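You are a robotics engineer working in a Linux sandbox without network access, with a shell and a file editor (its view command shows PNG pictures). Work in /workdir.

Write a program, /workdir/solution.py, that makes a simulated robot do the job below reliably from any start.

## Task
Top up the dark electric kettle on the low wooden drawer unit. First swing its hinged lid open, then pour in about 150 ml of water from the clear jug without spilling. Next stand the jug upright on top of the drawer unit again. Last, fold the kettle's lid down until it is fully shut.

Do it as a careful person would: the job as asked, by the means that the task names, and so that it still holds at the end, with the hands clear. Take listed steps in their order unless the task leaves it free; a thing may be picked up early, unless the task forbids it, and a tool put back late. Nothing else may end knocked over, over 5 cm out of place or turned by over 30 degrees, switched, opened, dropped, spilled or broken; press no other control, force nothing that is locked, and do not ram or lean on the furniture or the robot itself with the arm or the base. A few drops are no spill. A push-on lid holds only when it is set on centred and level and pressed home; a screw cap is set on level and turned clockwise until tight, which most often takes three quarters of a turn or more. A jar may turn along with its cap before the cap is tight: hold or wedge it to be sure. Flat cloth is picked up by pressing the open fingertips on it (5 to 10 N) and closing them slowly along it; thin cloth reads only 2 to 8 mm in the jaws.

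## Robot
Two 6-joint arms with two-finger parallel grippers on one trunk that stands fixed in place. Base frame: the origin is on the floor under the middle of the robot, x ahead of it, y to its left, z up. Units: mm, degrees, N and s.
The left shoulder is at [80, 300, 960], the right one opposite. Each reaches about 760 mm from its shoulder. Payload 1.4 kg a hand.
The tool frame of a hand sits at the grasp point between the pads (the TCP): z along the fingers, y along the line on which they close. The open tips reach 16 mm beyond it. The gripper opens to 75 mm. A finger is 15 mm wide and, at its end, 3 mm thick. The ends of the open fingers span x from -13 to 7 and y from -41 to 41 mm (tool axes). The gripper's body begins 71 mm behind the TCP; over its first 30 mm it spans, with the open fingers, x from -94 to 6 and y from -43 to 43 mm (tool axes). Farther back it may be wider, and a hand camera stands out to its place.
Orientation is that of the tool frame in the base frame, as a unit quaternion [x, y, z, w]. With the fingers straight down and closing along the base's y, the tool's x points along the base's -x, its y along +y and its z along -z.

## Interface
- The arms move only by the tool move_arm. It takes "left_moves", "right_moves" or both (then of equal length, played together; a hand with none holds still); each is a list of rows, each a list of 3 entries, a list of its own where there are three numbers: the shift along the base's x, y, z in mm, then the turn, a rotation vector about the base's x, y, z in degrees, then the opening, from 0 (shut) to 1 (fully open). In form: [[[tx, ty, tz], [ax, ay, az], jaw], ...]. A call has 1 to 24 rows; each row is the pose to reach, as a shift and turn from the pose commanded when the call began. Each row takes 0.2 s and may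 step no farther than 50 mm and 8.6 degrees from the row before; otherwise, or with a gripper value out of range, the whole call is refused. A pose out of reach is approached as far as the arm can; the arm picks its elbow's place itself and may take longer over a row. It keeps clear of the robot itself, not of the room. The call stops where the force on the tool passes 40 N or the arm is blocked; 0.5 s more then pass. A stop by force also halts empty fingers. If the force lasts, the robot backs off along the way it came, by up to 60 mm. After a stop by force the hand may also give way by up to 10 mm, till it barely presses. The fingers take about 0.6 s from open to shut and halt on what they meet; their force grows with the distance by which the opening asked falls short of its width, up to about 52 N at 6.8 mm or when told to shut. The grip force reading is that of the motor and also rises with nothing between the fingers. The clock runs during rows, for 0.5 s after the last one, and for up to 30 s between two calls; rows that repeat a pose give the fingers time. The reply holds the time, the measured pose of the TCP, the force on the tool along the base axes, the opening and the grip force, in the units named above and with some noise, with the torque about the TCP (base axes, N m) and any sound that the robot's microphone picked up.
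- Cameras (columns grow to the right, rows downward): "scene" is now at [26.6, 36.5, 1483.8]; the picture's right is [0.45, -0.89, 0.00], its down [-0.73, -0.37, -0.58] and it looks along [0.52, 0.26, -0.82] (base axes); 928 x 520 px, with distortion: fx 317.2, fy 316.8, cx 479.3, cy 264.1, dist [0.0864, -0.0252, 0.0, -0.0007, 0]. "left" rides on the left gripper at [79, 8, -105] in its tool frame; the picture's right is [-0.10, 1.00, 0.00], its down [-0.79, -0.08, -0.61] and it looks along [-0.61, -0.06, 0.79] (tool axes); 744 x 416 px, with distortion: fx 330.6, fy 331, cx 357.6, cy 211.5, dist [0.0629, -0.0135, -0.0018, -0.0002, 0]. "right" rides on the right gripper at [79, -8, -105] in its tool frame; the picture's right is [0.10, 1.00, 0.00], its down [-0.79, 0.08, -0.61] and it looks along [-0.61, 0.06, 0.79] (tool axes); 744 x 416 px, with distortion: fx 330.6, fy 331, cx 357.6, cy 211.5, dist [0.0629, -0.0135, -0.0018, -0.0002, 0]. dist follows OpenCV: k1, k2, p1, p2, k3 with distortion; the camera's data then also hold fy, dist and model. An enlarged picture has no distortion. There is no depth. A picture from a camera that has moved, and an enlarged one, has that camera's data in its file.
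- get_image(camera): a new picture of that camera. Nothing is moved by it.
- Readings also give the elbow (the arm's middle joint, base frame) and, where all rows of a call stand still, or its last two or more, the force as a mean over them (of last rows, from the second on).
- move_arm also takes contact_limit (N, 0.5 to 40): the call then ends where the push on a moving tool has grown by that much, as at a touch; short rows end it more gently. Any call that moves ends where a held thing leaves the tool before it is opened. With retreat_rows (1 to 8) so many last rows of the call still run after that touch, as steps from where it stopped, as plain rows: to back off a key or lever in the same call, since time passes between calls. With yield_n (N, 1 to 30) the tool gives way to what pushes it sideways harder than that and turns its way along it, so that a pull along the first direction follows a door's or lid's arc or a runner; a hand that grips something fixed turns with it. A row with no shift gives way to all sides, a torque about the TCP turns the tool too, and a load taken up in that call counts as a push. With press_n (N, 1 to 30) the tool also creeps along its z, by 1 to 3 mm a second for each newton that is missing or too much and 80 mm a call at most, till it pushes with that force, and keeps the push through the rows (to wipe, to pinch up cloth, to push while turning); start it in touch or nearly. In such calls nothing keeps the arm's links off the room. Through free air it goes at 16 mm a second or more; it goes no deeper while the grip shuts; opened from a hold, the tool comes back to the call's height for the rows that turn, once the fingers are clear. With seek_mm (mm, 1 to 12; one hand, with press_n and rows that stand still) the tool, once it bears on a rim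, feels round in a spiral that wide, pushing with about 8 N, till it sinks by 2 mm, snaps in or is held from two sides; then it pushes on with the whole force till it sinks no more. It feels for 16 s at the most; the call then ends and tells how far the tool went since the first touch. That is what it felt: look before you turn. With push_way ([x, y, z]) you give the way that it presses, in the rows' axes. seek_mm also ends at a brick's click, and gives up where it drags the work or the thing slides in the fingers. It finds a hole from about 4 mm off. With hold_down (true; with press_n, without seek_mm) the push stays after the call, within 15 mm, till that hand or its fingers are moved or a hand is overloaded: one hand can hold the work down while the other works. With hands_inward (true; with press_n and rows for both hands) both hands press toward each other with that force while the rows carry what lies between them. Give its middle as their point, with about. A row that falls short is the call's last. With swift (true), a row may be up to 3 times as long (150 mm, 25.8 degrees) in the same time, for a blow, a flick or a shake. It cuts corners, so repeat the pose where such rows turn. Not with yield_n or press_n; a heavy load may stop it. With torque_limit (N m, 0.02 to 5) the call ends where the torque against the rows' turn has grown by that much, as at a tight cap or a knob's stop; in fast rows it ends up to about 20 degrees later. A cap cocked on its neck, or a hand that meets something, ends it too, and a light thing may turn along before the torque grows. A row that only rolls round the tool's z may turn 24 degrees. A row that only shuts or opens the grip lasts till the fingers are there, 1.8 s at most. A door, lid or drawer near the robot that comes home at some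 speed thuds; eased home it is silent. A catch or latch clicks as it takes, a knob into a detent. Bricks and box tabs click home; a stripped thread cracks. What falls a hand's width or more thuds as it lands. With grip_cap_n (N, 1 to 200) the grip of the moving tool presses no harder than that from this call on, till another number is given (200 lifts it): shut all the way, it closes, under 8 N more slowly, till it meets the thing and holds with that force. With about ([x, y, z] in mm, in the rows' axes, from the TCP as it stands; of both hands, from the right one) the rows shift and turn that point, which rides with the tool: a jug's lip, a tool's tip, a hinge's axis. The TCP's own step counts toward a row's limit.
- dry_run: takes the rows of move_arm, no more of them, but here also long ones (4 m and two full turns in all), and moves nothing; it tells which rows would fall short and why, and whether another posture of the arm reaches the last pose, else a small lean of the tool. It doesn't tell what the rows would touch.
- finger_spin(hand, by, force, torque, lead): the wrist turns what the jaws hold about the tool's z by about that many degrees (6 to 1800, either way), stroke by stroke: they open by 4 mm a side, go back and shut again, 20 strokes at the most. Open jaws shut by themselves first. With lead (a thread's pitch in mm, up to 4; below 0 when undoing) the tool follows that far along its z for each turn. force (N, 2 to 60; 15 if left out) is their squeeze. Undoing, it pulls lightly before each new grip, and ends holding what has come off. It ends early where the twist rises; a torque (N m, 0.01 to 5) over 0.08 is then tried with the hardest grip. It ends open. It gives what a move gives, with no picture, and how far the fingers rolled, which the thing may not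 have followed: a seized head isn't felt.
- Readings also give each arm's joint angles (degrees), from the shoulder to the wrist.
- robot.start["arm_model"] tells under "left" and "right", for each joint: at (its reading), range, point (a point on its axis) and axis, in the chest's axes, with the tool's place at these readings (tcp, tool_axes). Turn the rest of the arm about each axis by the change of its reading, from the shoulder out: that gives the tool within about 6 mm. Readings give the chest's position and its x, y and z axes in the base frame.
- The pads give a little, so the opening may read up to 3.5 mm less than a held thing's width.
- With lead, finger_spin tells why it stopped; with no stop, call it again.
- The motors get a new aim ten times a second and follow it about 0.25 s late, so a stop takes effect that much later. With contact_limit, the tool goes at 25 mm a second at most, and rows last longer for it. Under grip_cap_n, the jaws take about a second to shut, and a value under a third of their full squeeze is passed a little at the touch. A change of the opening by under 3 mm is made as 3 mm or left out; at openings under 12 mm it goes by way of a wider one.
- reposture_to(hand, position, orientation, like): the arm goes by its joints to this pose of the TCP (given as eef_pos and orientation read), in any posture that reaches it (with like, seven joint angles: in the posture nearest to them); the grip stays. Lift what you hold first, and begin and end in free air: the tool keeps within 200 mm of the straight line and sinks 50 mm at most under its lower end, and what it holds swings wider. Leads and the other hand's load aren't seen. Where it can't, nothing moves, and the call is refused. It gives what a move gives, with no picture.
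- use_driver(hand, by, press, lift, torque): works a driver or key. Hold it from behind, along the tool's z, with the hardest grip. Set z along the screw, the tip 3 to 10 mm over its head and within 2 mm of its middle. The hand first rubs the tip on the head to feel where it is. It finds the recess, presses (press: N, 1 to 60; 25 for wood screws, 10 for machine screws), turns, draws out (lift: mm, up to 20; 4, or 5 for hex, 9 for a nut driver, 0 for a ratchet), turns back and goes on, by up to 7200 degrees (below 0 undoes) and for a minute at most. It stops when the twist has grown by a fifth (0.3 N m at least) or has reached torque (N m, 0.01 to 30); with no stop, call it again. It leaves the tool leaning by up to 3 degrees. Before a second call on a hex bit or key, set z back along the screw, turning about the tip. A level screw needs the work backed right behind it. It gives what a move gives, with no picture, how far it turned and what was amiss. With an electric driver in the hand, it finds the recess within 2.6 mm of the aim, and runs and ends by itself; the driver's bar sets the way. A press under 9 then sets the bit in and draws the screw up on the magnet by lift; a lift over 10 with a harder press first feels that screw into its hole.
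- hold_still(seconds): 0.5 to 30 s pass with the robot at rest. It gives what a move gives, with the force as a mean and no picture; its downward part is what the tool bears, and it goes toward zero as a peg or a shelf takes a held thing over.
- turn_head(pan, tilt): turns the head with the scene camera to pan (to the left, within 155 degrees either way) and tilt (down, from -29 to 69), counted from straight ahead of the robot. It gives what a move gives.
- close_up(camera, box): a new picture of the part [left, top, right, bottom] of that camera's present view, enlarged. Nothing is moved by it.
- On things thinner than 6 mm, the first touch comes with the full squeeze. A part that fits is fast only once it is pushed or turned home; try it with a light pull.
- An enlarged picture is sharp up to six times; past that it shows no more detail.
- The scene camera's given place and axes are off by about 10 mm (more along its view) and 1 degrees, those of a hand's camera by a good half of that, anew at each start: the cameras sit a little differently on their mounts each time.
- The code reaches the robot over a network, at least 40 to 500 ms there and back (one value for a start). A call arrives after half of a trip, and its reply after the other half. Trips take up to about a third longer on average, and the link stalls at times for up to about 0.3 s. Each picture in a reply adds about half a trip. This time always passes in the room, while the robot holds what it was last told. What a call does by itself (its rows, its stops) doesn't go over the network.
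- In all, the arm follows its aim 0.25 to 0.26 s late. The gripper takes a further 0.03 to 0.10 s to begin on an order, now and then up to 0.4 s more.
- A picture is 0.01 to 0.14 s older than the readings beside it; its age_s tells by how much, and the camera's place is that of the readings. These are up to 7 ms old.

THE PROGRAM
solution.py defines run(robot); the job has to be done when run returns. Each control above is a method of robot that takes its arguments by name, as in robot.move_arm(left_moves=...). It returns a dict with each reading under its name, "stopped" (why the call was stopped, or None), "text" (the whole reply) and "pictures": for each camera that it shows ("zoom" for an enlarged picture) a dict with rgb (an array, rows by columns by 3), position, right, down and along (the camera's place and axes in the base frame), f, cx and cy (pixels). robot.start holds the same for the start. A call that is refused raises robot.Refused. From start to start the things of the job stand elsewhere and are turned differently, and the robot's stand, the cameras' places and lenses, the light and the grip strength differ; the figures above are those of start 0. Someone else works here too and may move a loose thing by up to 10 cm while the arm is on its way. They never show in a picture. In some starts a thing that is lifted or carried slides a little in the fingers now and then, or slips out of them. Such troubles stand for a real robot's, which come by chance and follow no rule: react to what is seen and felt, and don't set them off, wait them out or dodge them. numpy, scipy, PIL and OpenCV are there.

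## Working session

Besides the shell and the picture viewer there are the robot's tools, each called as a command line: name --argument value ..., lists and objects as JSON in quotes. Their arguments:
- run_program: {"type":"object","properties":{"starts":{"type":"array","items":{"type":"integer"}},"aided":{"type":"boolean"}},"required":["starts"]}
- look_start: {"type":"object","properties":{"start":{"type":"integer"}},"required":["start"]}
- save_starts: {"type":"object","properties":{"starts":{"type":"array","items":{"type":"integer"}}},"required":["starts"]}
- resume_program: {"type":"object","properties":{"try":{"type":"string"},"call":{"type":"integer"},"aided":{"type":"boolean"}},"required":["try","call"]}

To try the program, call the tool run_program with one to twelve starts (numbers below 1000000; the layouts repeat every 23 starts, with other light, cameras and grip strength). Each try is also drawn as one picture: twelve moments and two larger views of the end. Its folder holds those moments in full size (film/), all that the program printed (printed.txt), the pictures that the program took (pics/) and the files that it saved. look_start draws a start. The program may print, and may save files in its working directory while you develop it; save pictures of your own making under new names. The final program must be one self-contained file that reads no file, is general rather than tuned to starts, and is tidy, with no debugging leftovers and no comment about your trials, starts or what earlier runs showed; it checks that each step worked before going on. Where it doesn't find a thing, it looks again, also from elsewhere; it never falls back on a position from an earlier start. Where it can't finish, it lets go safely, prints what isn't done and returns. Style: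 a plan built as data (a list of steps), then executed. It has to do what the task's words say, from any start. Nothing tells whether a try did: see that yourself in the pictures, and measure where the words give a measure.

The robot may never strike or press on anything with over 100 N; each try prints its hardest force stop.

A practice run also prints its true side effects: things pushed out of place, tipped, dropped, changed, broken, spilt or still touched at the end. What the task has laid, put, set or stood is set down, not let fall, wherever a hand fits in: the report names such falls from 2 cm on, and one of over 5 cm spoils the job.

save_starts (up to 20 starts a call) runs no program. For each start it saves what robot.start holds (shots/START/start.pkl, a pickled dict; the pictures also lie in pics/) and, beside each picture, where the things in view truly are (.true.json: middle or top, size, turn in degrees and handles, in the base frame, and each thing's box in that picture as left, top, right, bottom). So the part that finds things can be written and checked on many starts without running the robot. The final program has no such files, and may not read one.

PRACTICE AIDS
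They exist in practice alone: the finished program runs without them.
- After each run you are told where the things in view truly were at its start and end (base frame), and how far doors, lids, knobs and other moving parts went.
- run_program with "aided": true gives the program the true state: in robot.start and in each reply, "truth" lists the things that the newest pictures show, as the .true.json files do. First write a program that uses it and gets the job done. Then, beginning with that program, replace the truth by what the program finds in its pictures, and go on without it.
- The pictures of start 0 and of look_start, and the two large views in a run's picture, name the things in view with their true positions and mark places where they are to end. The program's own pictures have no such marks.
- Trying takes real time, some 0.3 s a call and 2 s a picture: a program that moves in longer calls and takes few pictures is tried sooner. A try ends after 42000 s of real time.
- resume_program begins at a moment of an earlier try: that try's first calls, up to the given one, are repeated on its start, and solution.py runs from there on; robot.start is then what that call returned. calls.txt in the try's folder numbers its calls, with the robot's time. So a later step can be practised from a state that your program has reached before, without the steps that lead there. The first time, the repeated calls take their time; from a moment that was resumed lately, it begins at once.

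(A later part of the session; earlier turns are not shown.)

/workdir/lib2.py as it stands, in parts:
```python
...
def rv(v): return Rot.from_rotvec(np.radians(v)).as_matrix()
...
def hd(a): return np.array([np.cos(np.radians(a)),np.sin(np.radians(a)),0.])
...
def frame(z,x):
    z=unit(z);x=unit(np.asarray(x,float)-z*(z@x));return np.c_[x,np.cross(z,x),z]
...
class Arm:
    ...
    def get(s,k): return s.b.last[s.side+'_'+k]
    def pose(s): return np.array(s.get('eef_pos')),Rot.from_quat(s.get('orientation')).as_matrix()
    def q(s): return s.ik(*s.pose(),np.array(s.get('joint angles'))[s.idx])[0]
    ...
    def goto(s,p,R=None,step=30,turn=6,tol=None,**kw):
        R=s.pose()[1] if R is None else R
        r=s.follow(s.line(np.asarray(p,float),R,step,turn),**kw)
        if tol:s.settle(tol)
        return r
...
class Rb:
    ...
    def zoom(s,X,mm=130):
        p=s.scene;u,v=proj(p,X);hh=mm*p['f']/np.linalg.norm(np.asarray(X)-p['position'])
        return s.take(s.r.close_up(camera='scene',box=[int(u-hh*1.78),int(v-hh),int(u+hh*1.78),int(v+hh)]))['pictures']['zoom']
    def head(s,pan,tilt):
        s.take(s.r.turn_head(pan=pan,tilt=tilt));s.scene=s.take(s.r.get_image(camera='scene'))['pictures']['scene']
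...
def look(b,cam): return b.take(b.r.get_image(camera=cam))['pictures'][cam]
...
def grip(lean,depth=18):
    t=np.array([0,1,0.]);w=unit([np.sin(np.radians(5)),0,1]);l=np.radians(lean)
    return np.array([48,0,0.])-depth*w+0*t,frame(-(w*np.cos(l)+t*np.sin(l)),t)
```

View /tmp/m.png

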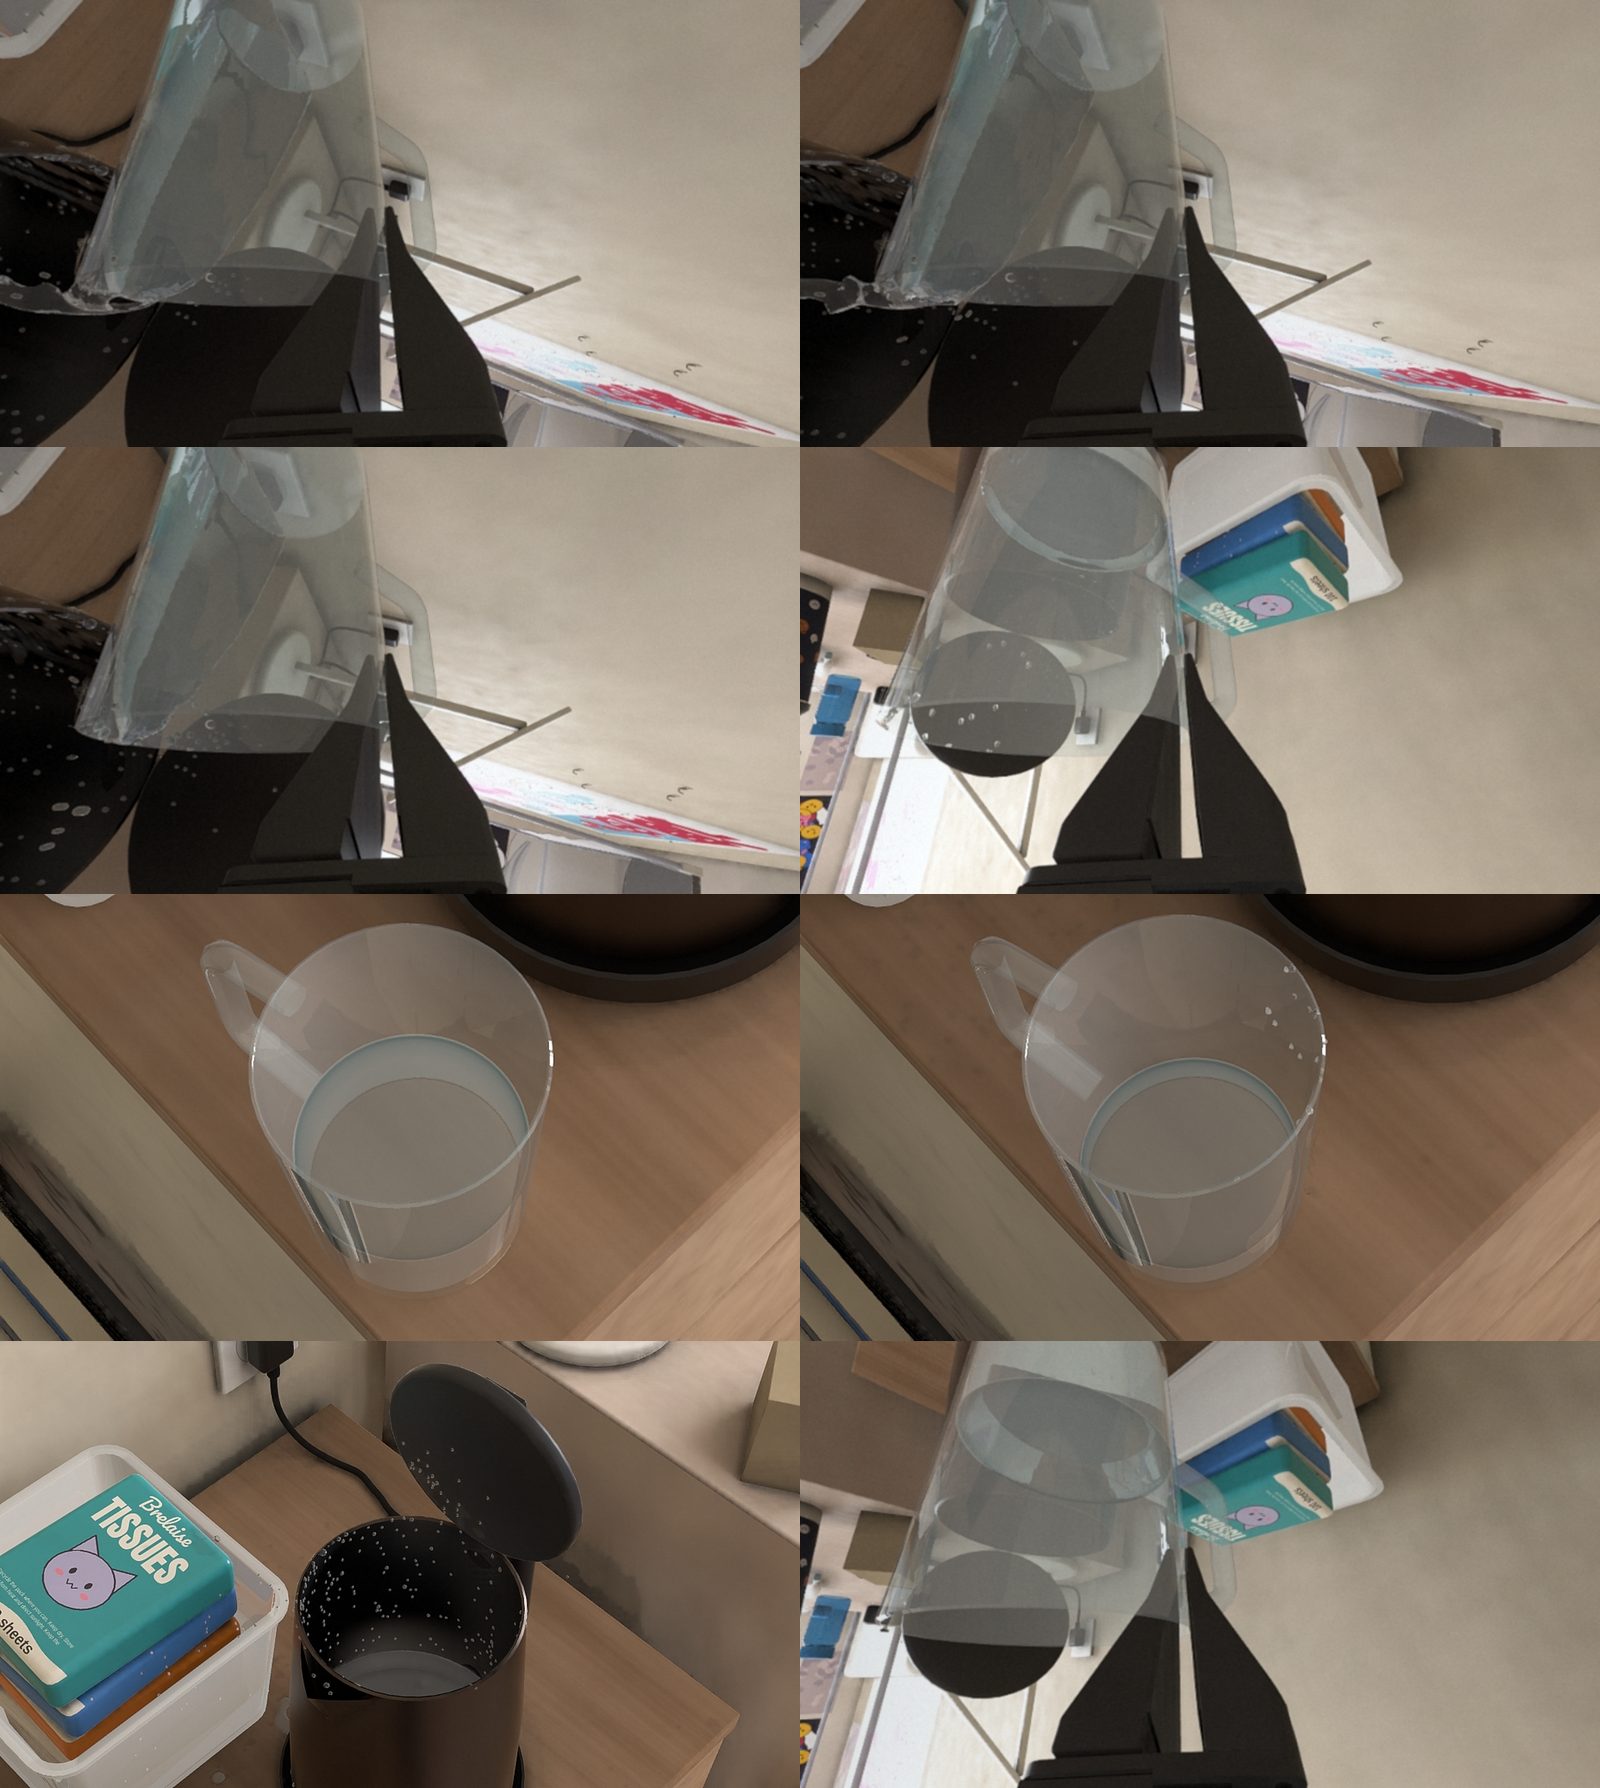

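```bash
cd /workdir && cat > e11.py <<'EOF'
def run(robot):
    b=Rb(robot);b.head(0,57);l,r=b.L,b.R
    D={}
    def keep(k,p,arm=None):
        D[k]=dict(p);
        if arm: D[k]['tool']=arm.pose();D[k]['q']=arm.q();D[k]['width']=arm.get('width')
    D['scene']=b.scene
    L=b.T['kettle lid'];kn=np.array(L['handles'][0]);pv=np.array(L['pivot']);ax=hd(50);K=np.array(L['centre']);d=hd(-40)
    J=b.T['water jug'];h=J['yaw'];c=np.array(J['centre'])-22*hd(h);c[2]=720
    D['T']=dict(b.T)
    keep('wide',b.zoom([500,30,720],260));keep('kettle',b.zoom(K-Z*50,130));keep('lid',b.zoom(K,85));keep('jug',b.zoom(c-Z*50,105))
    lh,rh=l.pose(),r.pose()
    th=np.radians(50);R=frame(-Z*np.cos(th)+d*np.sin(th),-ax)
    sp=K-d*79;sp[2]=822;p=sp-R@[-3,0,16]
    l.goto(p+Z*110-d*60,R,jaw=1,tol=2);keep('L0',look(b,'left'),l)
    l.goto(p+Z*70-d*30,R,jaw=0,tol=2);keep('L1',look(b,'left'),l)
    l.goto(p+Z*35-d*10,R,tol=2);keep('L2',look(b,'left'),l)
    gp,gR=grip(35,14);pa=h+42 if h>0 else h-110
    Rj=rv([0,0,pa]);p=c+Rj@gp;R=Rj@gR
    l.goto(p+Z*200-Rj[:,0]*0+Rj[:,1]*60,R,jaw=1)
    l.goto(p+Z*100+Rj[:,1]*70,R,jaw=1,tol=2);keep('J0',look(b,'left'),l)
    l.goto(p+Z*55+Rj[:,1]*15,R,jaw=.6,tol=2);keep('J1',look(b,'left'),l)
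    be=np.radians(25);Rr=frame(ax*np.cos(be)-Z*np.sin(be),-Z)
    pk=kn+Z*(16*np.sin(be)+7*np.cos(be)-5)
    r.goto(pk-ax*110+Z*70,Rr,jaw=1,tol=2);keep('R0',look(b,'right'),r)
    r.goto(pk-ax*50+Z*50,Rr,jaw=.6,tol=2);keep('R1',look(b,'right'),r)
    r.goto(pk-ax*20+Z*30,Rr,jaw=.6,tol=2);keep('R2',look(b,'right'),r)
    for s in('left','right'):
        D['s'+s]=dict(robot.start['pictures'][s]);D['s'+s]['tool']=(lh if s=='left' else rh)
    pickle.dump(D,open('D.pkl','wb'))
EOF
cat lib2.py e11.py > solution.py
```

```text
(no output)
```

run_program --starts '[0,1,5,7,12,16,20,15]' --aided true

```text
start 0: the program ran to its end; ended at 34 s after 37 calls; force stops 0; side effects: none; picture: runs/017_start0/film.png
truly, at the start (base frame, mm): kettle lid middle [533.0, -17.0, 830.0], turned to -0.0 degrees (shut 0.0, open 85.0); water jug middle [382.0, 80.0, 660.0], turned 54.0 degrees; electric kettle middle [551.0, -32.0, 719.0], turned -40.0 degrees; pedestal top top [607.0, 49.0, 600.0], turned -45.0 degrees; tissue pack middle [590.0, 187.0, 761.0], turned -137.0 degrees; tissue pack middle [590.0, 187.0, 726.0], turned -133.0 degrees; tissue pack middle [590.0, 187.0, 691.0], turned -137.0 degrees; tissue pack middle [590.0, 187.0, 656.0], turned -133.0 degrees; cup lid middle [700.0, -403.0, 894.0], turned -135.0 degrees; clear tub middle [598.0, 202.0, 670.0], turned -135.0 degrees; takeaway cup middle [700.0, -403.0, 805.0], turned -135.0 degrees; tissue pack middle [590.0, 187.0, 621.0], turned -137.0 degrees; small card box middle [757.0, -304.0, 767.0], turned -105.0 degrees; pedestal key middle [550.0, -234.0, 538.0], turned -135.0 degrees; pedestal lock middle [565.0, -222.0, 538.0], turned to 90.0 degrees (shut 0.0, open 90.0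); kettle switch middle [617.0, -88.0, 639.0], turned to 0.0 degrees (shut 0.0, open 14.0)
truly, at the end (base frame, mm): kettle lid middle [533.0, -17.0, 830.0], turned to -0.0 degrees (shut 0.0, open 85.0); water jug middle [382.0, 80.0, 660.0], turned 54.0 degrees; electric kettle middle [551.0, -32.0, 719.0], turned -40.0 degrees; tissue pack middle [590.0, 187.0, 761.0], turned -137.0 degrees; tissue pack middle [590.0, 187.0, 726.0], turned -133.0 degrees; tissue pack middle [590.0, 187.0, 691.0], turned -137.0 degrees; kettle base middle [534.0, -18.0, 611.0], turned -40.0 degrees; tissue pack middle [590.0, 187.0, 656.0], turned -133.0 degrees; clear tub middle [598.0, 202.0, 670.0], turned -135.0 degrees; tissue pack middle [590.0, 187.0, 621.0], turned -137.0 degrees; pedestal top drawer middle [553.0, -5.0, 488.0], slid to 0.0 (shut 0.0, open 330.0); kettle base cord middle [777.0, 14.0, 615.0]; small card box middle [757.0, -304.0, 767.0], turned -105.0 degrees; pedestal key middle [550.0, -234.0, 538.0], turned -135.0 degrees; kettle base plug middle [875.0, 98.0, 720.0], turned -45.0 degrees
truly, parts that move: kettle lid turns from 0 (shut) to 85 (open) degrees: -0 at the start, -0 to -0 on the way, -0 at the end; pedestal lock turns from 0 (shut) to 90 (open) degrees: 90 at the start, 90 to 90 on the way, 90 at the end; kettle switch turns from 0 (shut) to 14 (open) degrees: 0 at the start, 0 to 0 on the way, 0 at the end; pedestal top drawer slides from 0 (shut) to 330 (open) mm: 0 at the start, 0 to 0 on the way, 0 at the end

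start 1: the program ran to its end; ended at 42 s after 37 calls; force stops 0; side effects: none; picture: runs/017_start1/film.png
truly, at the start (base frame, mm): kettle lid middle [603.0, -17.0, 830.0], turned to -0.0 degrees (shut 0.0, open 85.0); water jug middle [459.0, 77.0, 660.0], turned -139.0 degrees; electric kettle middle [621.0, -32.0, 719.0], turned -40.0 degrees; tissue pack middle [661.0, 187.0, 761.0], turned -137.0 degrees; tissue pack middle [661.0, 187.0, 726.0], turned -133.0 degrees; tissue pack middle [661.0, 187.0, 691.0], turned -137.0 degrees; tissue pack middle [661.0, 187.0, 656.0], turned -133.0 degrees; clear tub middle [668.0, 202.0, 670.0], turned -135.0 degrees; cup lid middle [771.0, -403.0, 894.0], turned -135.0 degrees; takeaway cup middle [771.0, -403.0, 805.0], turned -135.0 degrees; pedestal key middle [621.0, -234.0, 538.0], turned -135.0 degrees; pedestal lock middle [636.0, -222.0, 538.0], turned to 90.0 degrees (shut 0.0, open 90.0); small card box middle [827.0, -304.0, 767.0], turned -105.0 degrees; kettle base middle [605.0, -18.0, 611.0], turned -40.0 degrees
truly, at the end (base frame, mm): kettle lid middle [603.0, -17.0, 830.0], turned to -0.0 degrees (shut 0.0, open 85.0); water jug middle [459.0, 77.0, 660.0], turned -139.0 degrees; electric kettle middle [621.0, -32.0, 719.0], turned -40.0 degrees; tissue pack middle [661.0, 187.0, 761.0], turned -137.0 degrees; tissue pack middle [661.0, 187.0, 726.0], turned -133.0 degrees; tissue pack middle [661.0, 187.0, 691.0], turned -137.0 degrees; tissue pack middle [661.0, 187.0, 656.0], turned -133.0 degrees; clear tub middle [668.0, 202.0, 670.0], turned -135.0 degrees; kettle base middle [605.0, -18.0, 611.0], turned -40.0 degrees; pedestal top drawer middle [624.0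, -5.0, 488.0], slid to 0.0 (shut 0.0, open 330.0); kettle base cord middle [848.0, 14.0, 615.0]; small card box middle [827.0, -304.0, 767.0], turned -105.0 degrees; pedestal key middle [621.0, -234.0, 538.0], turned -135.0 degrees; kettle base plug middle [946.0, 98.0, 720.0], turned -45.0 degrees; cup lid middle [771.0, -403.0, 894.0], turned -135.0 degrees
truly, parts that move: kettle lid turns from 0 (shut) to 85 (open) degrees: -0 at the start, -0 to -0 on the way, -0 at the end; pedestal lock turns from 0 (shut) to 90 (open) degrees: 90 at the start, 90 to 90 on the way, 90 at the end; pedestal top drawer slides from 0 (shut) to 330 (open) mm: 0 at the start, 0 to 0 on the way, 0 at the end

start 5: the program ran to its end; ended at 30 s after 35 calls; force stops 0; side effects: none; picture: runs/017_start5/film.png
truly, at the start (base frame, mm): kettle lid middle [533.0, -17.0, 830.0], turned to -0.0 degrees (shut 0.0, open 85.0); water jug middle [425.0, 110.0, 660.0], turned -136.0 degrees; electric kettle middle [551.0, -32.0, 719.0], turned -40.0 degrees; pedestal top top [607.0, 49.0, 600.0], turned -45.0 degrees; tissue pack middle [590.0, 187.0, 761.0], turned -137.0 degrees; tissue pack middle [590.0, 187.0, 726.0], turned -133.0 degrees; tissue pack middle [590.0, 187.0, 691.0], turned -137.0 degrees; cup lid middle [700.0, -403.0, 894.0], turned -135.0 degrees; tissue pack middle [590.0, 187.0, 656.0], turned -133.0 degrees; clear tub middle [598.0, 202.0, 670.0], turned -135.0 degrees; takeaway cup middle [700.0, -403.0, 805.0], turned -135.0 degrees; tissue pack middle [590.0, 187.0, 621.0], turned -137.0 degrees; small card box middle [757.0, -304.0, 767.0], turned -105.0 degrees; pedestal key middle [550.0, -234.0, 538.0], turned -135.0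 degrees; pedestal lock middle [565.0, -222.0, 538.0], turned to 90.0 degrees (shut 0.0, open 90.0); kettle base middle [534.0, -18.0, 611.0], turned -40.0 degrees
truly, at the end (base frame, mm): kettle lid middle [533.0, -17.0, 830.0], turned to -0.0 degrees (shut 0.0, open 85.0); water jug middle [425.0, 110.0, 660.0], turned -136.0 degrees; electric kettle middle [551.0, -32.0, 719.0], turned -40.0 degrees; tissue pack middle [590.0, 187.0, 761.0], turned -137.0 degrees; tissue pack middle [590.0, 187.0, 726.0], turned -133.0 degrees; tissue pack middle [590.0, 187.0, 691.0], turned -137.0 degrees; tissue pack middle [590.0, 187.0, 656.0], turned -133.0 degrees; clear tub middle [598.0, 202.0, 670.0], turned -135.0 degrees; tissue pack middle [590.0, 187.0, 621.0], turned -137.0 degrees; kettle base middle [534.0, -18.0, 611.0], turned -40.0 degrees; pedestal top drawer middle [553.0, -5.0, 488.0], slid to 0.0 (shut 0.0, open 330.0); kettle base cord middle [777.0, 14.0, 615.0]; pedestal key middle [550.0, -234.0, 538.0], turned -135.0 degrees; small card box middle [757.0, -304.0, 767.0], turned -105.0 degrees; kettle base plug middle [875.0, 98.0, 720.0], turned -45.0 degrees; cup lid middle [700.0, -403.0, 894.0], turned -135.0 degrees
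truly, parts that move: kettle lid turns from 0 (shut) to 85 (open) degrees: -0 at the start, -0 to -0 on the way, -0 at the end; pedestal lock turns from 0 (shut) to 90 (open) degrees: 90 at the start, 90 to 90 on the way, 90 at the end; pedestal top drawer slides from 0 (shut) to 330 (open) mm: 0 at the start, 0 to 0 on the way, 0 at the end

start 7: the program ran to its end; ended at 37 s after 27 calls; force stops 0; side effects: none; picture: runs/017_start7/film.png
truly, at the start (base frame, mm): kettle lid middle [568.0, 19.0, 830.0], turned to -0.0 degrees (shut 0.0, open 85.0); water jug middle [431.0, 117.0, 660.0], turned 40.0 degrees; electric kettle middle [586.0, 4.0, 719.0], turned -40.0 degrees; tissue pack middle [626.0, 223.0, 761.0], turned -137.0 degrees; tissue pack middle [626.0, 223.0, 726.0], turned -133.0 degrees; tissue pack middle [626.0, 223.0, 691.0], turned -137.0 degrees; tissue pack middle [626.0, 223.0, 656.0], turned -133.0 degrees; clear tub middle [633.0, 237.0, 670.0], turned -135.0 degrees; cup lid middle [735.0, -368.0, 894.0], turned -135.0 degrees; takeaway cup middle [735.0, -368.0, 805.0], turned -135.0 degrees; tissue pack middle [626.0, 223.0, 621.0], turned -137.0 degrees; pedestal key middle [586.0, -199.0, 538.0], turned -135.0 degrees; small card box middle [792.0, -269.0, 767.0], turned -105.0 degrees; pedestal lock middle [601.0, -187.0, 538.0], turned to 90.0 degrees (shut 0.0, open 90.0); kettle base middle [569.0, 18.0, 611.0], turned -40.0 degrees
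truly, at the end (base frame, mm): kettle lid middle [568.0, 19.0, 830.0], turned to -0.0 degrees (shut 0.0, open 85.0); water jug middle [431.0, 117.0, 660.0], turned 40.0 degrees; electric kettle middle [586.0, 4.0, 719.0], turned -40.0 degrees; tissue pack middle [626.0, 223.0, 761.0], turned -137.0 degrees; tissue pack middle [626.0, 223.0, 726.0], turned -133.0 degrees; tissue pack middle [626.0, 223.0, 691.0], turned -137.0 degrees; kettle base middle [569.0, 18.0, 611.0], turned -40.0 degrees; clear tub middle [633.0, 237.0, 670.0], turned -135.0 degrees; pedestal top drawer middle [588.0, 30.0, 488.0], slid to 0.0 (shut 0.0, open 330.0); kettle base cord middle [813.0, 49.0, 615.0]; pedestal key middle [586.0, -199.0, 538.0], turned -135.0 degrees; small card box middle [792.0, -269.0, 767.0], turned -105.0 degrees; kettle base plug middle [911.0, 133.0, 720.0], turned -45.0 degrees; cup lid middle [735.0, -368.0, 894.0], turned -135.0 degrees; takeaway cup middle [735.0, -368.0, 805.0], turned -135.0 degrees; desk lamp power button middle [919.0, -163.0, 746.0], slid to -0.0 (shut 0.0, open 2.0)
truly, parts that move: kettle lid turns from 0 (shut) to 85 (open) degrees: -0 at the start, -0 to -0 on the way, -0 at the end; pedestal lock turns from 0 (shut) to 90 (open) degrees: 90 at the start, 90 to 90 on the way, 90 at the end; kettle switch turns from 0 (shut) to 14 (open) degrees: 0 at the start, 0 to 0 on the way, 0 at the end; pedestal top drawer slides from 0 (shut) to 330 (open) mm: 0 at the start, 0 to 0 on the way, 0 at the end; desk lamp power button slides from 0 (shut) to 2 (open) mm: -0 at the start, -0 to -0 on the way, -0 at the end

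start 12: the program ran to its end; ended at 35 s after 28 calls; force stops 0; side effects: none; picture: runs/017_start12/film.png
truly, at the start (base frame, mm): kettle lid middle [533.0, -17.0, 830.0], turned to -0.0 degrees (shut 0.0, open 85.0); water jug middle [422.0, 113.0, 660.0], turned 47.0 degrees; electric kettle middle [551.0, -32.0, 719.0], turned -40.0 degrees; pedestal top top [607.0, 49.0, 600.0], turned -45.0 degrees; tissue pack middle [590.0, 187.0, 761.0], turned -137.0 degrees; tissue pack middle [590.0, 187.0, 726.0], turned -133.0 degrees; tissue pack middle [590.0, 187.0, 691.0], turned -137.0 degrees; tissue pack middle [590.0, 187.0, 656.0], turned -133.0 degrees; cup lid middle [700.0, -403.0, 894.0], turned -135.0 degrees; clear tub middle [598.0, 202.0, 670.0], turned -135.0 degrees; takeaway cup middle [700.0, -403.0, 805.0], turned -135.0 degrees; tissue pack middle [590.0, 187.0, 621.0], turned -137.0 degrees; small card box middle [757.0, -304.0, 767.0], turned -105.0 degrees; pedestal key middle [550.0, -234.0, 538.0], turned -135.0 degrees; pedestal lock middle [565.0, -222.0, 538.0], turned to 90.0 degrees (shut 0.0, open 90.0); kettle switch middle [617.0, -88.0, 639.0], turned to 0.0 degrees (shut 0.0, open 14.0)
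truly, at the end (base frame, mm): kettle lid middle [533.0, -17.0, 830.0], turned to -0.0 degrees (shut 0.0, open 85.0); water jug middle [422.0, 113.0, 660.0], turned 47.0 degrees; electric kettle middle [551.0, -32.0, 719.0], turned -40.0 degrees; pedestal top top [607.0, 49.0, 600.0], turned -45.0 degrees; tissue pack middle [590.0, 187.0, 761.0], turned -137.0 degrees; tissue pack middle [590.0, 187.0, 726.0], turned -133.0 degrees; tissue pack middle [590.0, 187.0, 691.0], turned -137.0 degrees; tissue pack middle [590.0, 187.0, 656.0], turned -133.0 degrees; clear tub middle [598.0, 202.0, 670.0], turned -135.0 degrees; tissue pack middle [590.0, 187.0, 621.0], turned -137.0 degrees; kettle base middle [534.0, -18.0, 611.0], turned -40.0 degrees; pedestal top drawer middle [553.0, -5.0, 488.0], slid to 0.0 (shut 0.0, open 330.0); kettle base cord middle [777.0, 14.0, 615.0]; small card box middle [757.0, -304.0, 767.0], turned -105.0 degrees; pedestal key middle [550.0, -234.0, 538.0], turned -135.0 degrees; kettle base plug middle [875.0, 98.0, 720.0], turned -45.0 degrees
truly, parts that move: kettle lid turns from 0 (shut) to 85 (open) degrees: -0 at the start, -0 to -0 on the way, -0 at the end; pedestal lock turns from 0 (shut) to 90 (open) degrees: 90 at the start, 90 to 90 on the way, 90 at the end; kettle switch turns from 0 (shut) to 14 (open) degrees: 0 at the start, 0 to 0 on the way, 0 at the end; pedestal top drawer slides from 0 (shut) to 330 (open) mm: 0 at the start, 0 to 0 on the way, 0 at the end

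start 16: the program ran to its end; ended at 48 s after 39 calls; force stops 0; side effects: none; picture: runs/017_start16/film.png
truly, at the start (base frame, mm): kettle lid middle [533.0, -17.0, 830.0], turned to -0.0 degrees (shut 0.0, open 85.0); water jug middle [354.0, 45.0, 660.0], turned -134.0 degrees; electric kettle middle [551.0, -32.0, 719.0], turned -40.0 degrees; pedestal top top [607.0, 49.0, 600.0], turned -45.0 degrees; tissue pack middle [590.0, 187.0, 761.0], turned -137.0 degrees; tissue pack middle [590.0, 187.0, 726.0], turned -133.0 degrees; tissue pack middle [590.0, 187.0, 691.0], turned -137.0 degrees; tissue pack middle [590.0, 187.0, 656.0], turned -133.0 degrees; cup lid middle [700.0, -403.0, 894.0], turned -135.0 degrees; clear tub middle [598.0, 202.0, 670.0], turned -135.0 degrees; takeaway cup middle [700.0, -403.0, 805.0], turned -135.0 degrees; tissue pack middle [590.0, 187.0, 621.0], turned -137.0 degrees; small card box middle [757.0, -304.0, 767.0], turned -105.0 degrees; pedestal key middle [550.0, -234.0, 538.0], turned -135.0 degrees; kettle switch middle [617.0, -88.0, 639.0], turned to 0.0 degrees (shut 0.0, open 14.0); pedestal lock middle [565.0, -222.0, 538.0], turned to 90.0 degrees (shut 0.0, open 90.0)
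truly, at the end (base frame, mm): kettle lid middle [533.0, -17.0, 830.0], turned to -0.0 degrees (shut 0.0, open 85.0); water jug middle [354.0, 45.0, 660.0], turned -134.0 degrees; electric kettle middle [551.0, -32.0, 719.0], turned -40.0 degrees; tissue pack middle [590.0, 187.0, 761.0], turned -137.0 degrees; tissue pack middle [590.0, 187.0, 726.0], turned -133.0 degrees; kettle base middle [534.0, -18.0, 611.0], turned -40.0 degrees; tissue pack middle [590.0, 187.0, 691.0], turned -137.0 degrees; tissue pack middle [590.0, 187.0, 656.0], turned -133.0 degrees; clear tub middle [598.0, 202.0, 670.0], turned -135.0 degrees; tissue pack middle [590.0, 187.0, 621.0], turned -137.0 degrees; pedestal top drawer middle [553.0, -5.0, 488.0], slid to 0.0 (shut 0.0, open 330.0); kettle base cord middle [777.0, 14.0, 615.0]; small card box middle [757.0, -304.0, 767.0], turned -105.0 degrees; pedestal key middle [550.0, -234.0, 538.0], turned -135.0 degrees; kettle base plug middle [875.0, 98.0, 720.0], turned -45.0 degrees
truly, parts that move: kettle lid turns from 0 (shut) to 85 (open) degrees: -0 at the start, -0 to -0 on the way, -0 at the end; kettle switch turns from 0 (shut) to 14 (open) degrees: 0 at the start, 0 to 0 on the way, 0 at the end; pedestal lock turns from 0 (shut) to 90 (open) degrees: 90 at the start, 90 to 90 on the way, 90 at the end; pedestal top drawer slides from 0 (shut) to 330 (open) mm: 0 at the start, 0 to 0 on the way, 0 at the end

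start 20: the program ran to its end; ended at 31 s after 34 calls; force stops 0; side effects: none; picture: runs/017_start20/film.png
truly, at the start (base frame, mm): kettle lid middle [603.0, -17.0, 830.0], turned to -0.0 degrees (shut 0.0, open 85.0); water jug middle [490.0, 105.0, 660.0], turned -129.0 degrees; electric kettle middle [621.0, -32.0, 719.0], turned -40.0 degrees; tissue pack middle [661.0, 187.0, 761.0], turned -137.0 degrees; tissue pack middle [661.0, 187.0, 726.0], turned -133.0 degrees; tissue pack middle [661.0, 187.0, 691.0], turned -137.0 degrees; tissue pack middle [661.0, 187.0, 656.0], turned -133.0 degrees; clear tub middle [668.0, 202.0, 670.0], turned -135.0 degrees; cup lid middle [771.0, -403.0, 894.0], turned -135.0 degrees; takeaway cup middle [771.0, -403.0, 805.0], turned -135.0 degrees; pedestal key middle [621.0, -234.0, 538.0], turned -135.0 degrees; pedestal lock middle [636.0, -222.0, 538.0], turned to 90.0 degrees (shut 0.0, open 90.0); small card box middle [827.0, -304.0, 767.0], turned -105.0 degrees; kettle base middle [605.0, -18.0, 611.0], turned -40.0 degrees
truly, at the end (base frame, mm): kettle lid middle [603.0, -17.0, 830.0], turned to -0.0 degrees (shut 0.0, open 85.0); water jug middle [490.0, 105.0, 660.0], turned -129.0 degrees; electric kettle middle [621.0, -32.0, 719.0], turned -40.0 degrees; pedestal top top [678.0, 49.0, 600.0], turned -45.0 degrees; tissue pack middle [661.0, 187.0, 761.0], turned -137.0 degrees; tissue pack middle [661.0, 187.0, 726.0], turned -133.0 degrees; tissue pack middle [661.0, 187.0, 691.0], turned -137.0 degrees; tissue pack middle [661.0, 187.0, 656.0], turned -133.0 degrees; clear tub middle [668.0, 202.0, 670.0], turned -135.0 degrees; tissue pack middle [661.0,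 187.0, 621.0], turned -137.0 degrees; kettle base middle [605.0, -18.0, 611.0], turned -40.0 degrees; pedestal top drawer middle [624.0, -5.0, 488.0], slid to 0.0 (shut 0.0, open 330.0); kettle base cord middle [848.0, 14.0, 615.0]; pedestal key middle [621.0, -234.0, 538.0], turned -135.0 degrees; small card box middle [827.0, -304.0, 767.0], turned -105.0 degrees; kettle base plug middle [946.0, 98.0, 720.0], turned -45.0 degrees
truly, parts that move: kettle lid turns from 0 (shut) to 85 (open) degrees: -0 at the start, -0 to -0 on the way, -0 at the end; pedestal lock turns from 0 (shut) to 90 (open) degrees: 90 at the start, 90 to 90 on the way, 90 at the end; pedestal top drawer slides from 0 (shut) to 330 (open) mm: 0 at the start, 0 to 0 on the way, 0 at the end

start 15: the program ran to its end; ended at 33 s after 38 calls; force stops 0; side effects: none; picture: runs/017_start15/film.png
truly, at the start (base frame, mm): kettle lid middle [533.0, -17.0, 830.0], turned to -0.0 degrees (shut 0.0, open 85.0); water jug middle [357.0, 42.0, 660.0], turned 45.0 degrees; electric kettle middle [551.0, -32.0, 719.0], turned -40.0 degrees; pedestal top top [607.0, 49.0, 600.0], turned -45.0 degrees; tissue pack middle [590.0, 187.0, 761.0], turned -137.0 degrees; tissue pack middle [590.0, 187.0, 726.0], turned -133.0 degrees; tissue pack middle [590.0, 187.0, 691.0], turned -137.0 degrees; cup lid middle [700.0, -403.0, 894.0], turned -135.0 degrees; tissue pack middle [590.0, 187.0, 656.0], turned -133.0 degrees; clear tub middle [598.0, 202.0, 670.0], turned -135.0 degrees; takeaway cup middle [700.0, -403.0, 805.0], turned -135.0 degrees; tissue pack middle [590.0, 187.0, 621.0], turned -137.0 degrees; small card box middle [757.0, -304.0, 767.0], turned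 -105.0 degrees; pedestal key middle [550.0, -234.0, 538.0], turned -135.0 degrees; pedestal lock middle [565.0, -222.0, 538.0], turned to 90.0 degrees (shut 0.0, open 90.0); kettle base middle [534.0, -18.0, 611.0], turned -40.0 degrees
truly, at the end (base frame, mm): kettle lid middle [533.0, -17.0, 830.0], turned to -0.0 degrees (shut 0.0, open 85.0); water jug middle [357.0, 42.0, 660.0], turned 45.0 degrees; electric kettle middle [551.0, -32.0, 719.0], turned -40.0 degrees; tissue pack middle [590.0, 187.0, 761.0], turned -137.0 degrees; tissue pack middle [590.0, 187.0, 726.0], turned -133.0 degrees; kettle base middle [534.0, -18.0, 611.0], turned -40.0 degrees; tissue pack middle [590.0, 187.0, 691.0], turned -137.0 degrees; tissue pack middle [590.0, 187.0, 656.0], turned -133.0 degrees; clear tub middle [598.0, 202.0, 670.0], turned -135.0 degrees; tissue pack middle [590.0, 187.0, 621.0], turned -137.0 degrees; kettle base cord middle [777.0, 14.0, 615.0]; pedestal top drawer middle [553.0, -5.0, 488.0], slid to 0.0 (shut 0.0, open 330.0); pedestal lock middle [565.0, -222.0, 538.0], turned to 90.0 degrees (shut 0.0, open 90.0); pedestal key middle [550.0, -234.0, 538.0], turned -135.0 degrees; small card box middle [757.0, -304.0, 767.0], turned -105.0 degrees; kettle base plug middle [875.0, 98.0, 720.0], turned -45.0 degrees
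truly, parts that move: kettle lid turns from 0 (shut) to 85 (open) degrees: -0 at the start, -0 to -0 on the way, -0 at the end; pedestal lock turns from 0 (shut) to 90 (open) degrees: 90 at the start, 90 to 90 on the way, 90 at the end; pedestal top drawer slides from 0 (shut) to 330 (open) mm: 0 at the start, 0 to 0 on the way, 0 at the end
```

```bash
cd /workdir && cat > dv.py <<'EOF'
import pickle,sys,numpy as np,cv2
from PIL import Image
def load(run,s): return pickle.load(open(f'/workdir/runs/{run}_start{s}/D.pkl','rb'))
def sheet(ims,cols,W,out='/tmp/m.png'):
    ims=[cv2.resize(np.asarray(i,np.uint8),(W,round(i.shape[0]*W/i.shape[1])),interpolation=cv2.INTER_AREA if W<i.shape[1] else cv2.INTER_CUBIC) for i in ims]
    h=max(i.shape[0] for i in ims);rows=(len(ims)+cols-1)//cols
    M=np.zeros((h*rows,W*cols,3),np.uint8)
    for k,i in enumerate(ims):M[(k//cols)*h:(k//cols)*h+i.shape[0],(k%cols)*W:(k%cols+1)*W]=i
    Image.fromarray(M).save(out)
def gam(im,g=0.6): return (255*(im/255.)**g).astype(np.uint8)
EOF
python3 -c "
from dv import *
D=load('017',7)
sheet([gam(D[k]['rgb']) for k in ('L0','L1','L2','R0','R1','R2','J0','J1','wide')],3,620)
print({k:v for k,v in D['L0'].items() if k!='rgb'})
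print({k:v for k,v in D['wide'].items() if k!='rgb'})
"
```

```text
{'position': array([ 332.6,  108.3, 1005.5]), 'right': array([-0.4261,  0.4839, -0.7644]), 'down': array([0.1877, 0.8738, 0.4486]), 'along': array([ 0.885 ,  0.0477, -0.4632]), 'f': 330.6, 'cx': 357.6, 'cy': 211.5, 'fy': 331.0, 'dist': array([ 0.0629, -0.0135, -0.0018, -0.0002,  0.    ]), 'model': 'radial', 'age_s': 0.023, 'tool': (array([449.9, 113.3, 943.5]), array([[-0.6453234 , -0.49119026,  0.58505541],
       [-0.76390144,  0.41141889, -0.49718114],
       [ 0.00350769, -0.7677673 , -0.64071919]])), 'q': array([ 12.37328085,   7.31577387, 125.09023999,   0.96749849,
        68.88234065,  71.45805039]), 'width': 74.9}
{'position': array([ 3.2200e+01, -1.0000e-01,  1.4805e+03]), 'right': array([-0.0014, -1.    ,  0.    ]), 'down': array([-0.8385,  0.0012, -0.5449]), 'along': array([ 5.449e-01, -8.000e-04, -8.385e-01]), 'f': 896.6, 'cx': 494.3, 'cy': 239.1, 'age_s': 0.044}
```

View /tmp/m.png

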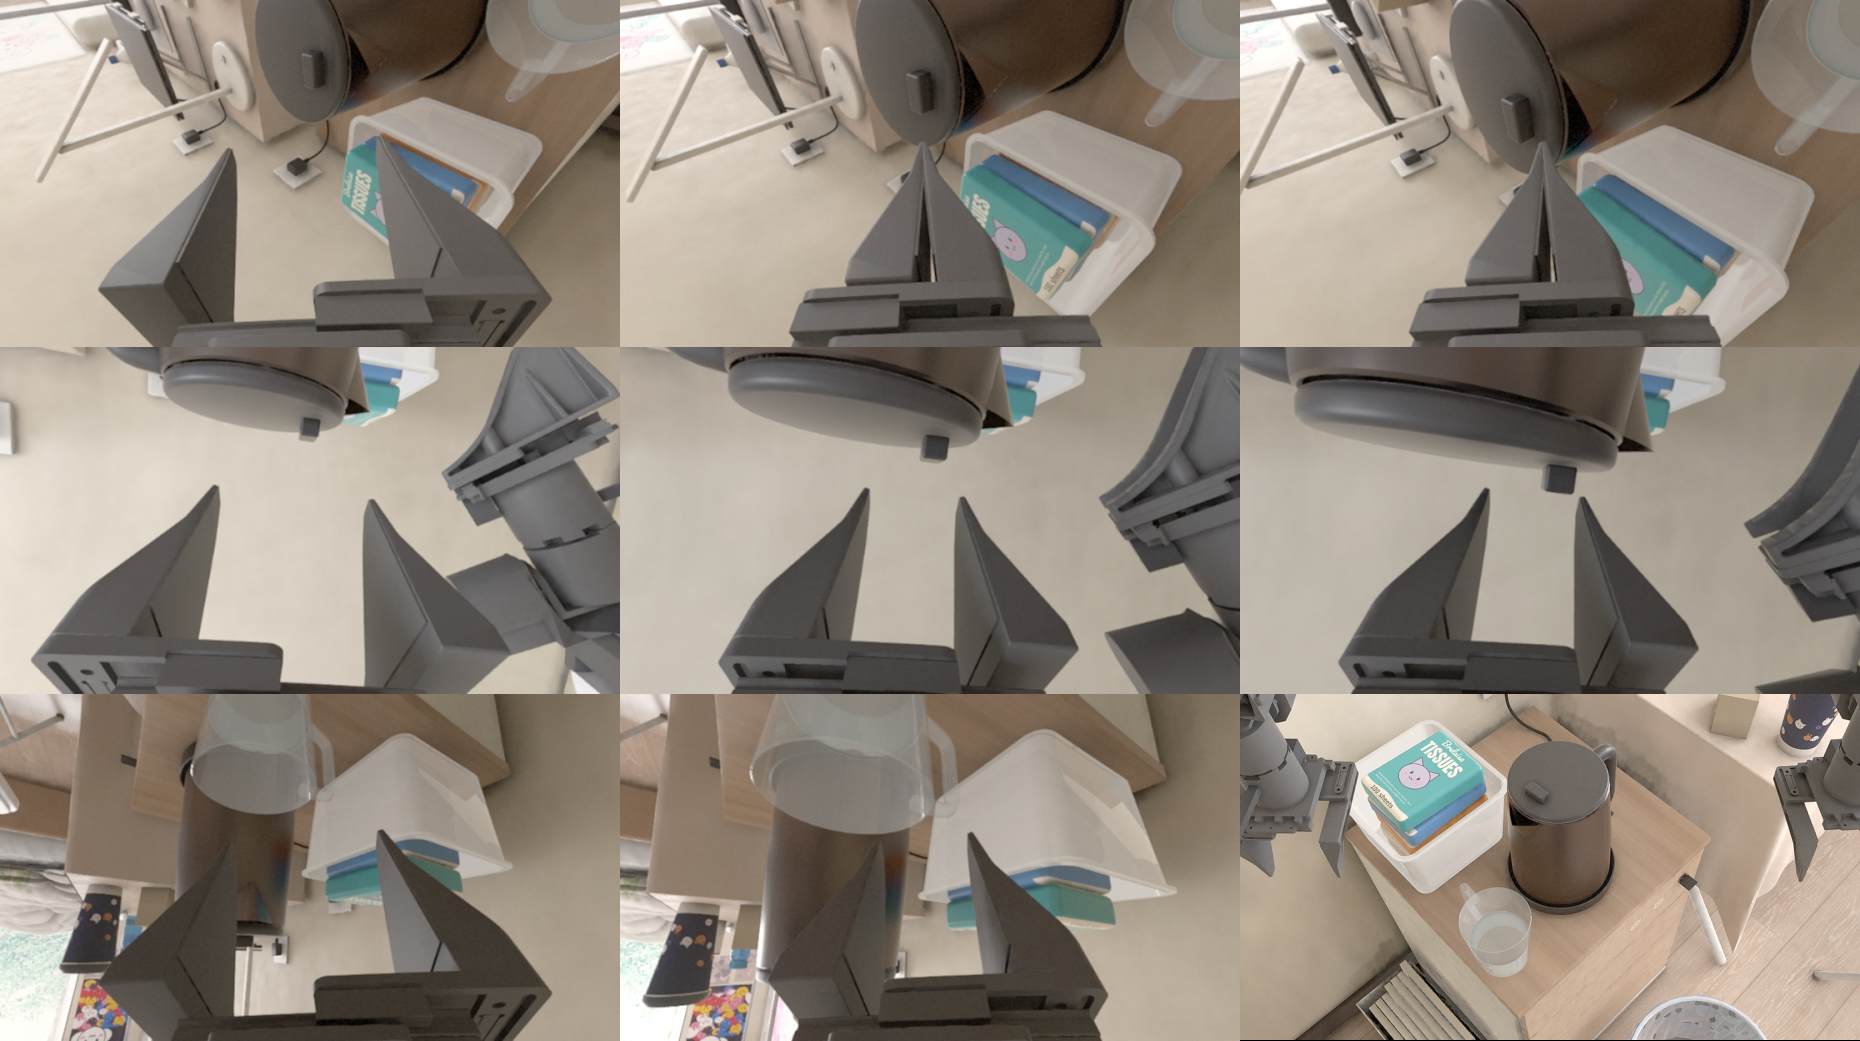

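```bash
cd /workdir && python3 -c "
from dv import *
ims=[]
for s,k in ((7,'R0'),(0,'R0'),(12,'R1'),(5,'L0'),(16,'L0'),(20,'sleft'),(15,'sright'),(1,'sright')):
    D=load('017',s);ims.append(gam(D[k]['rgb'][110:330,180:570]))
sheet(ims,4,480)
"
```

```text
(no output)
```

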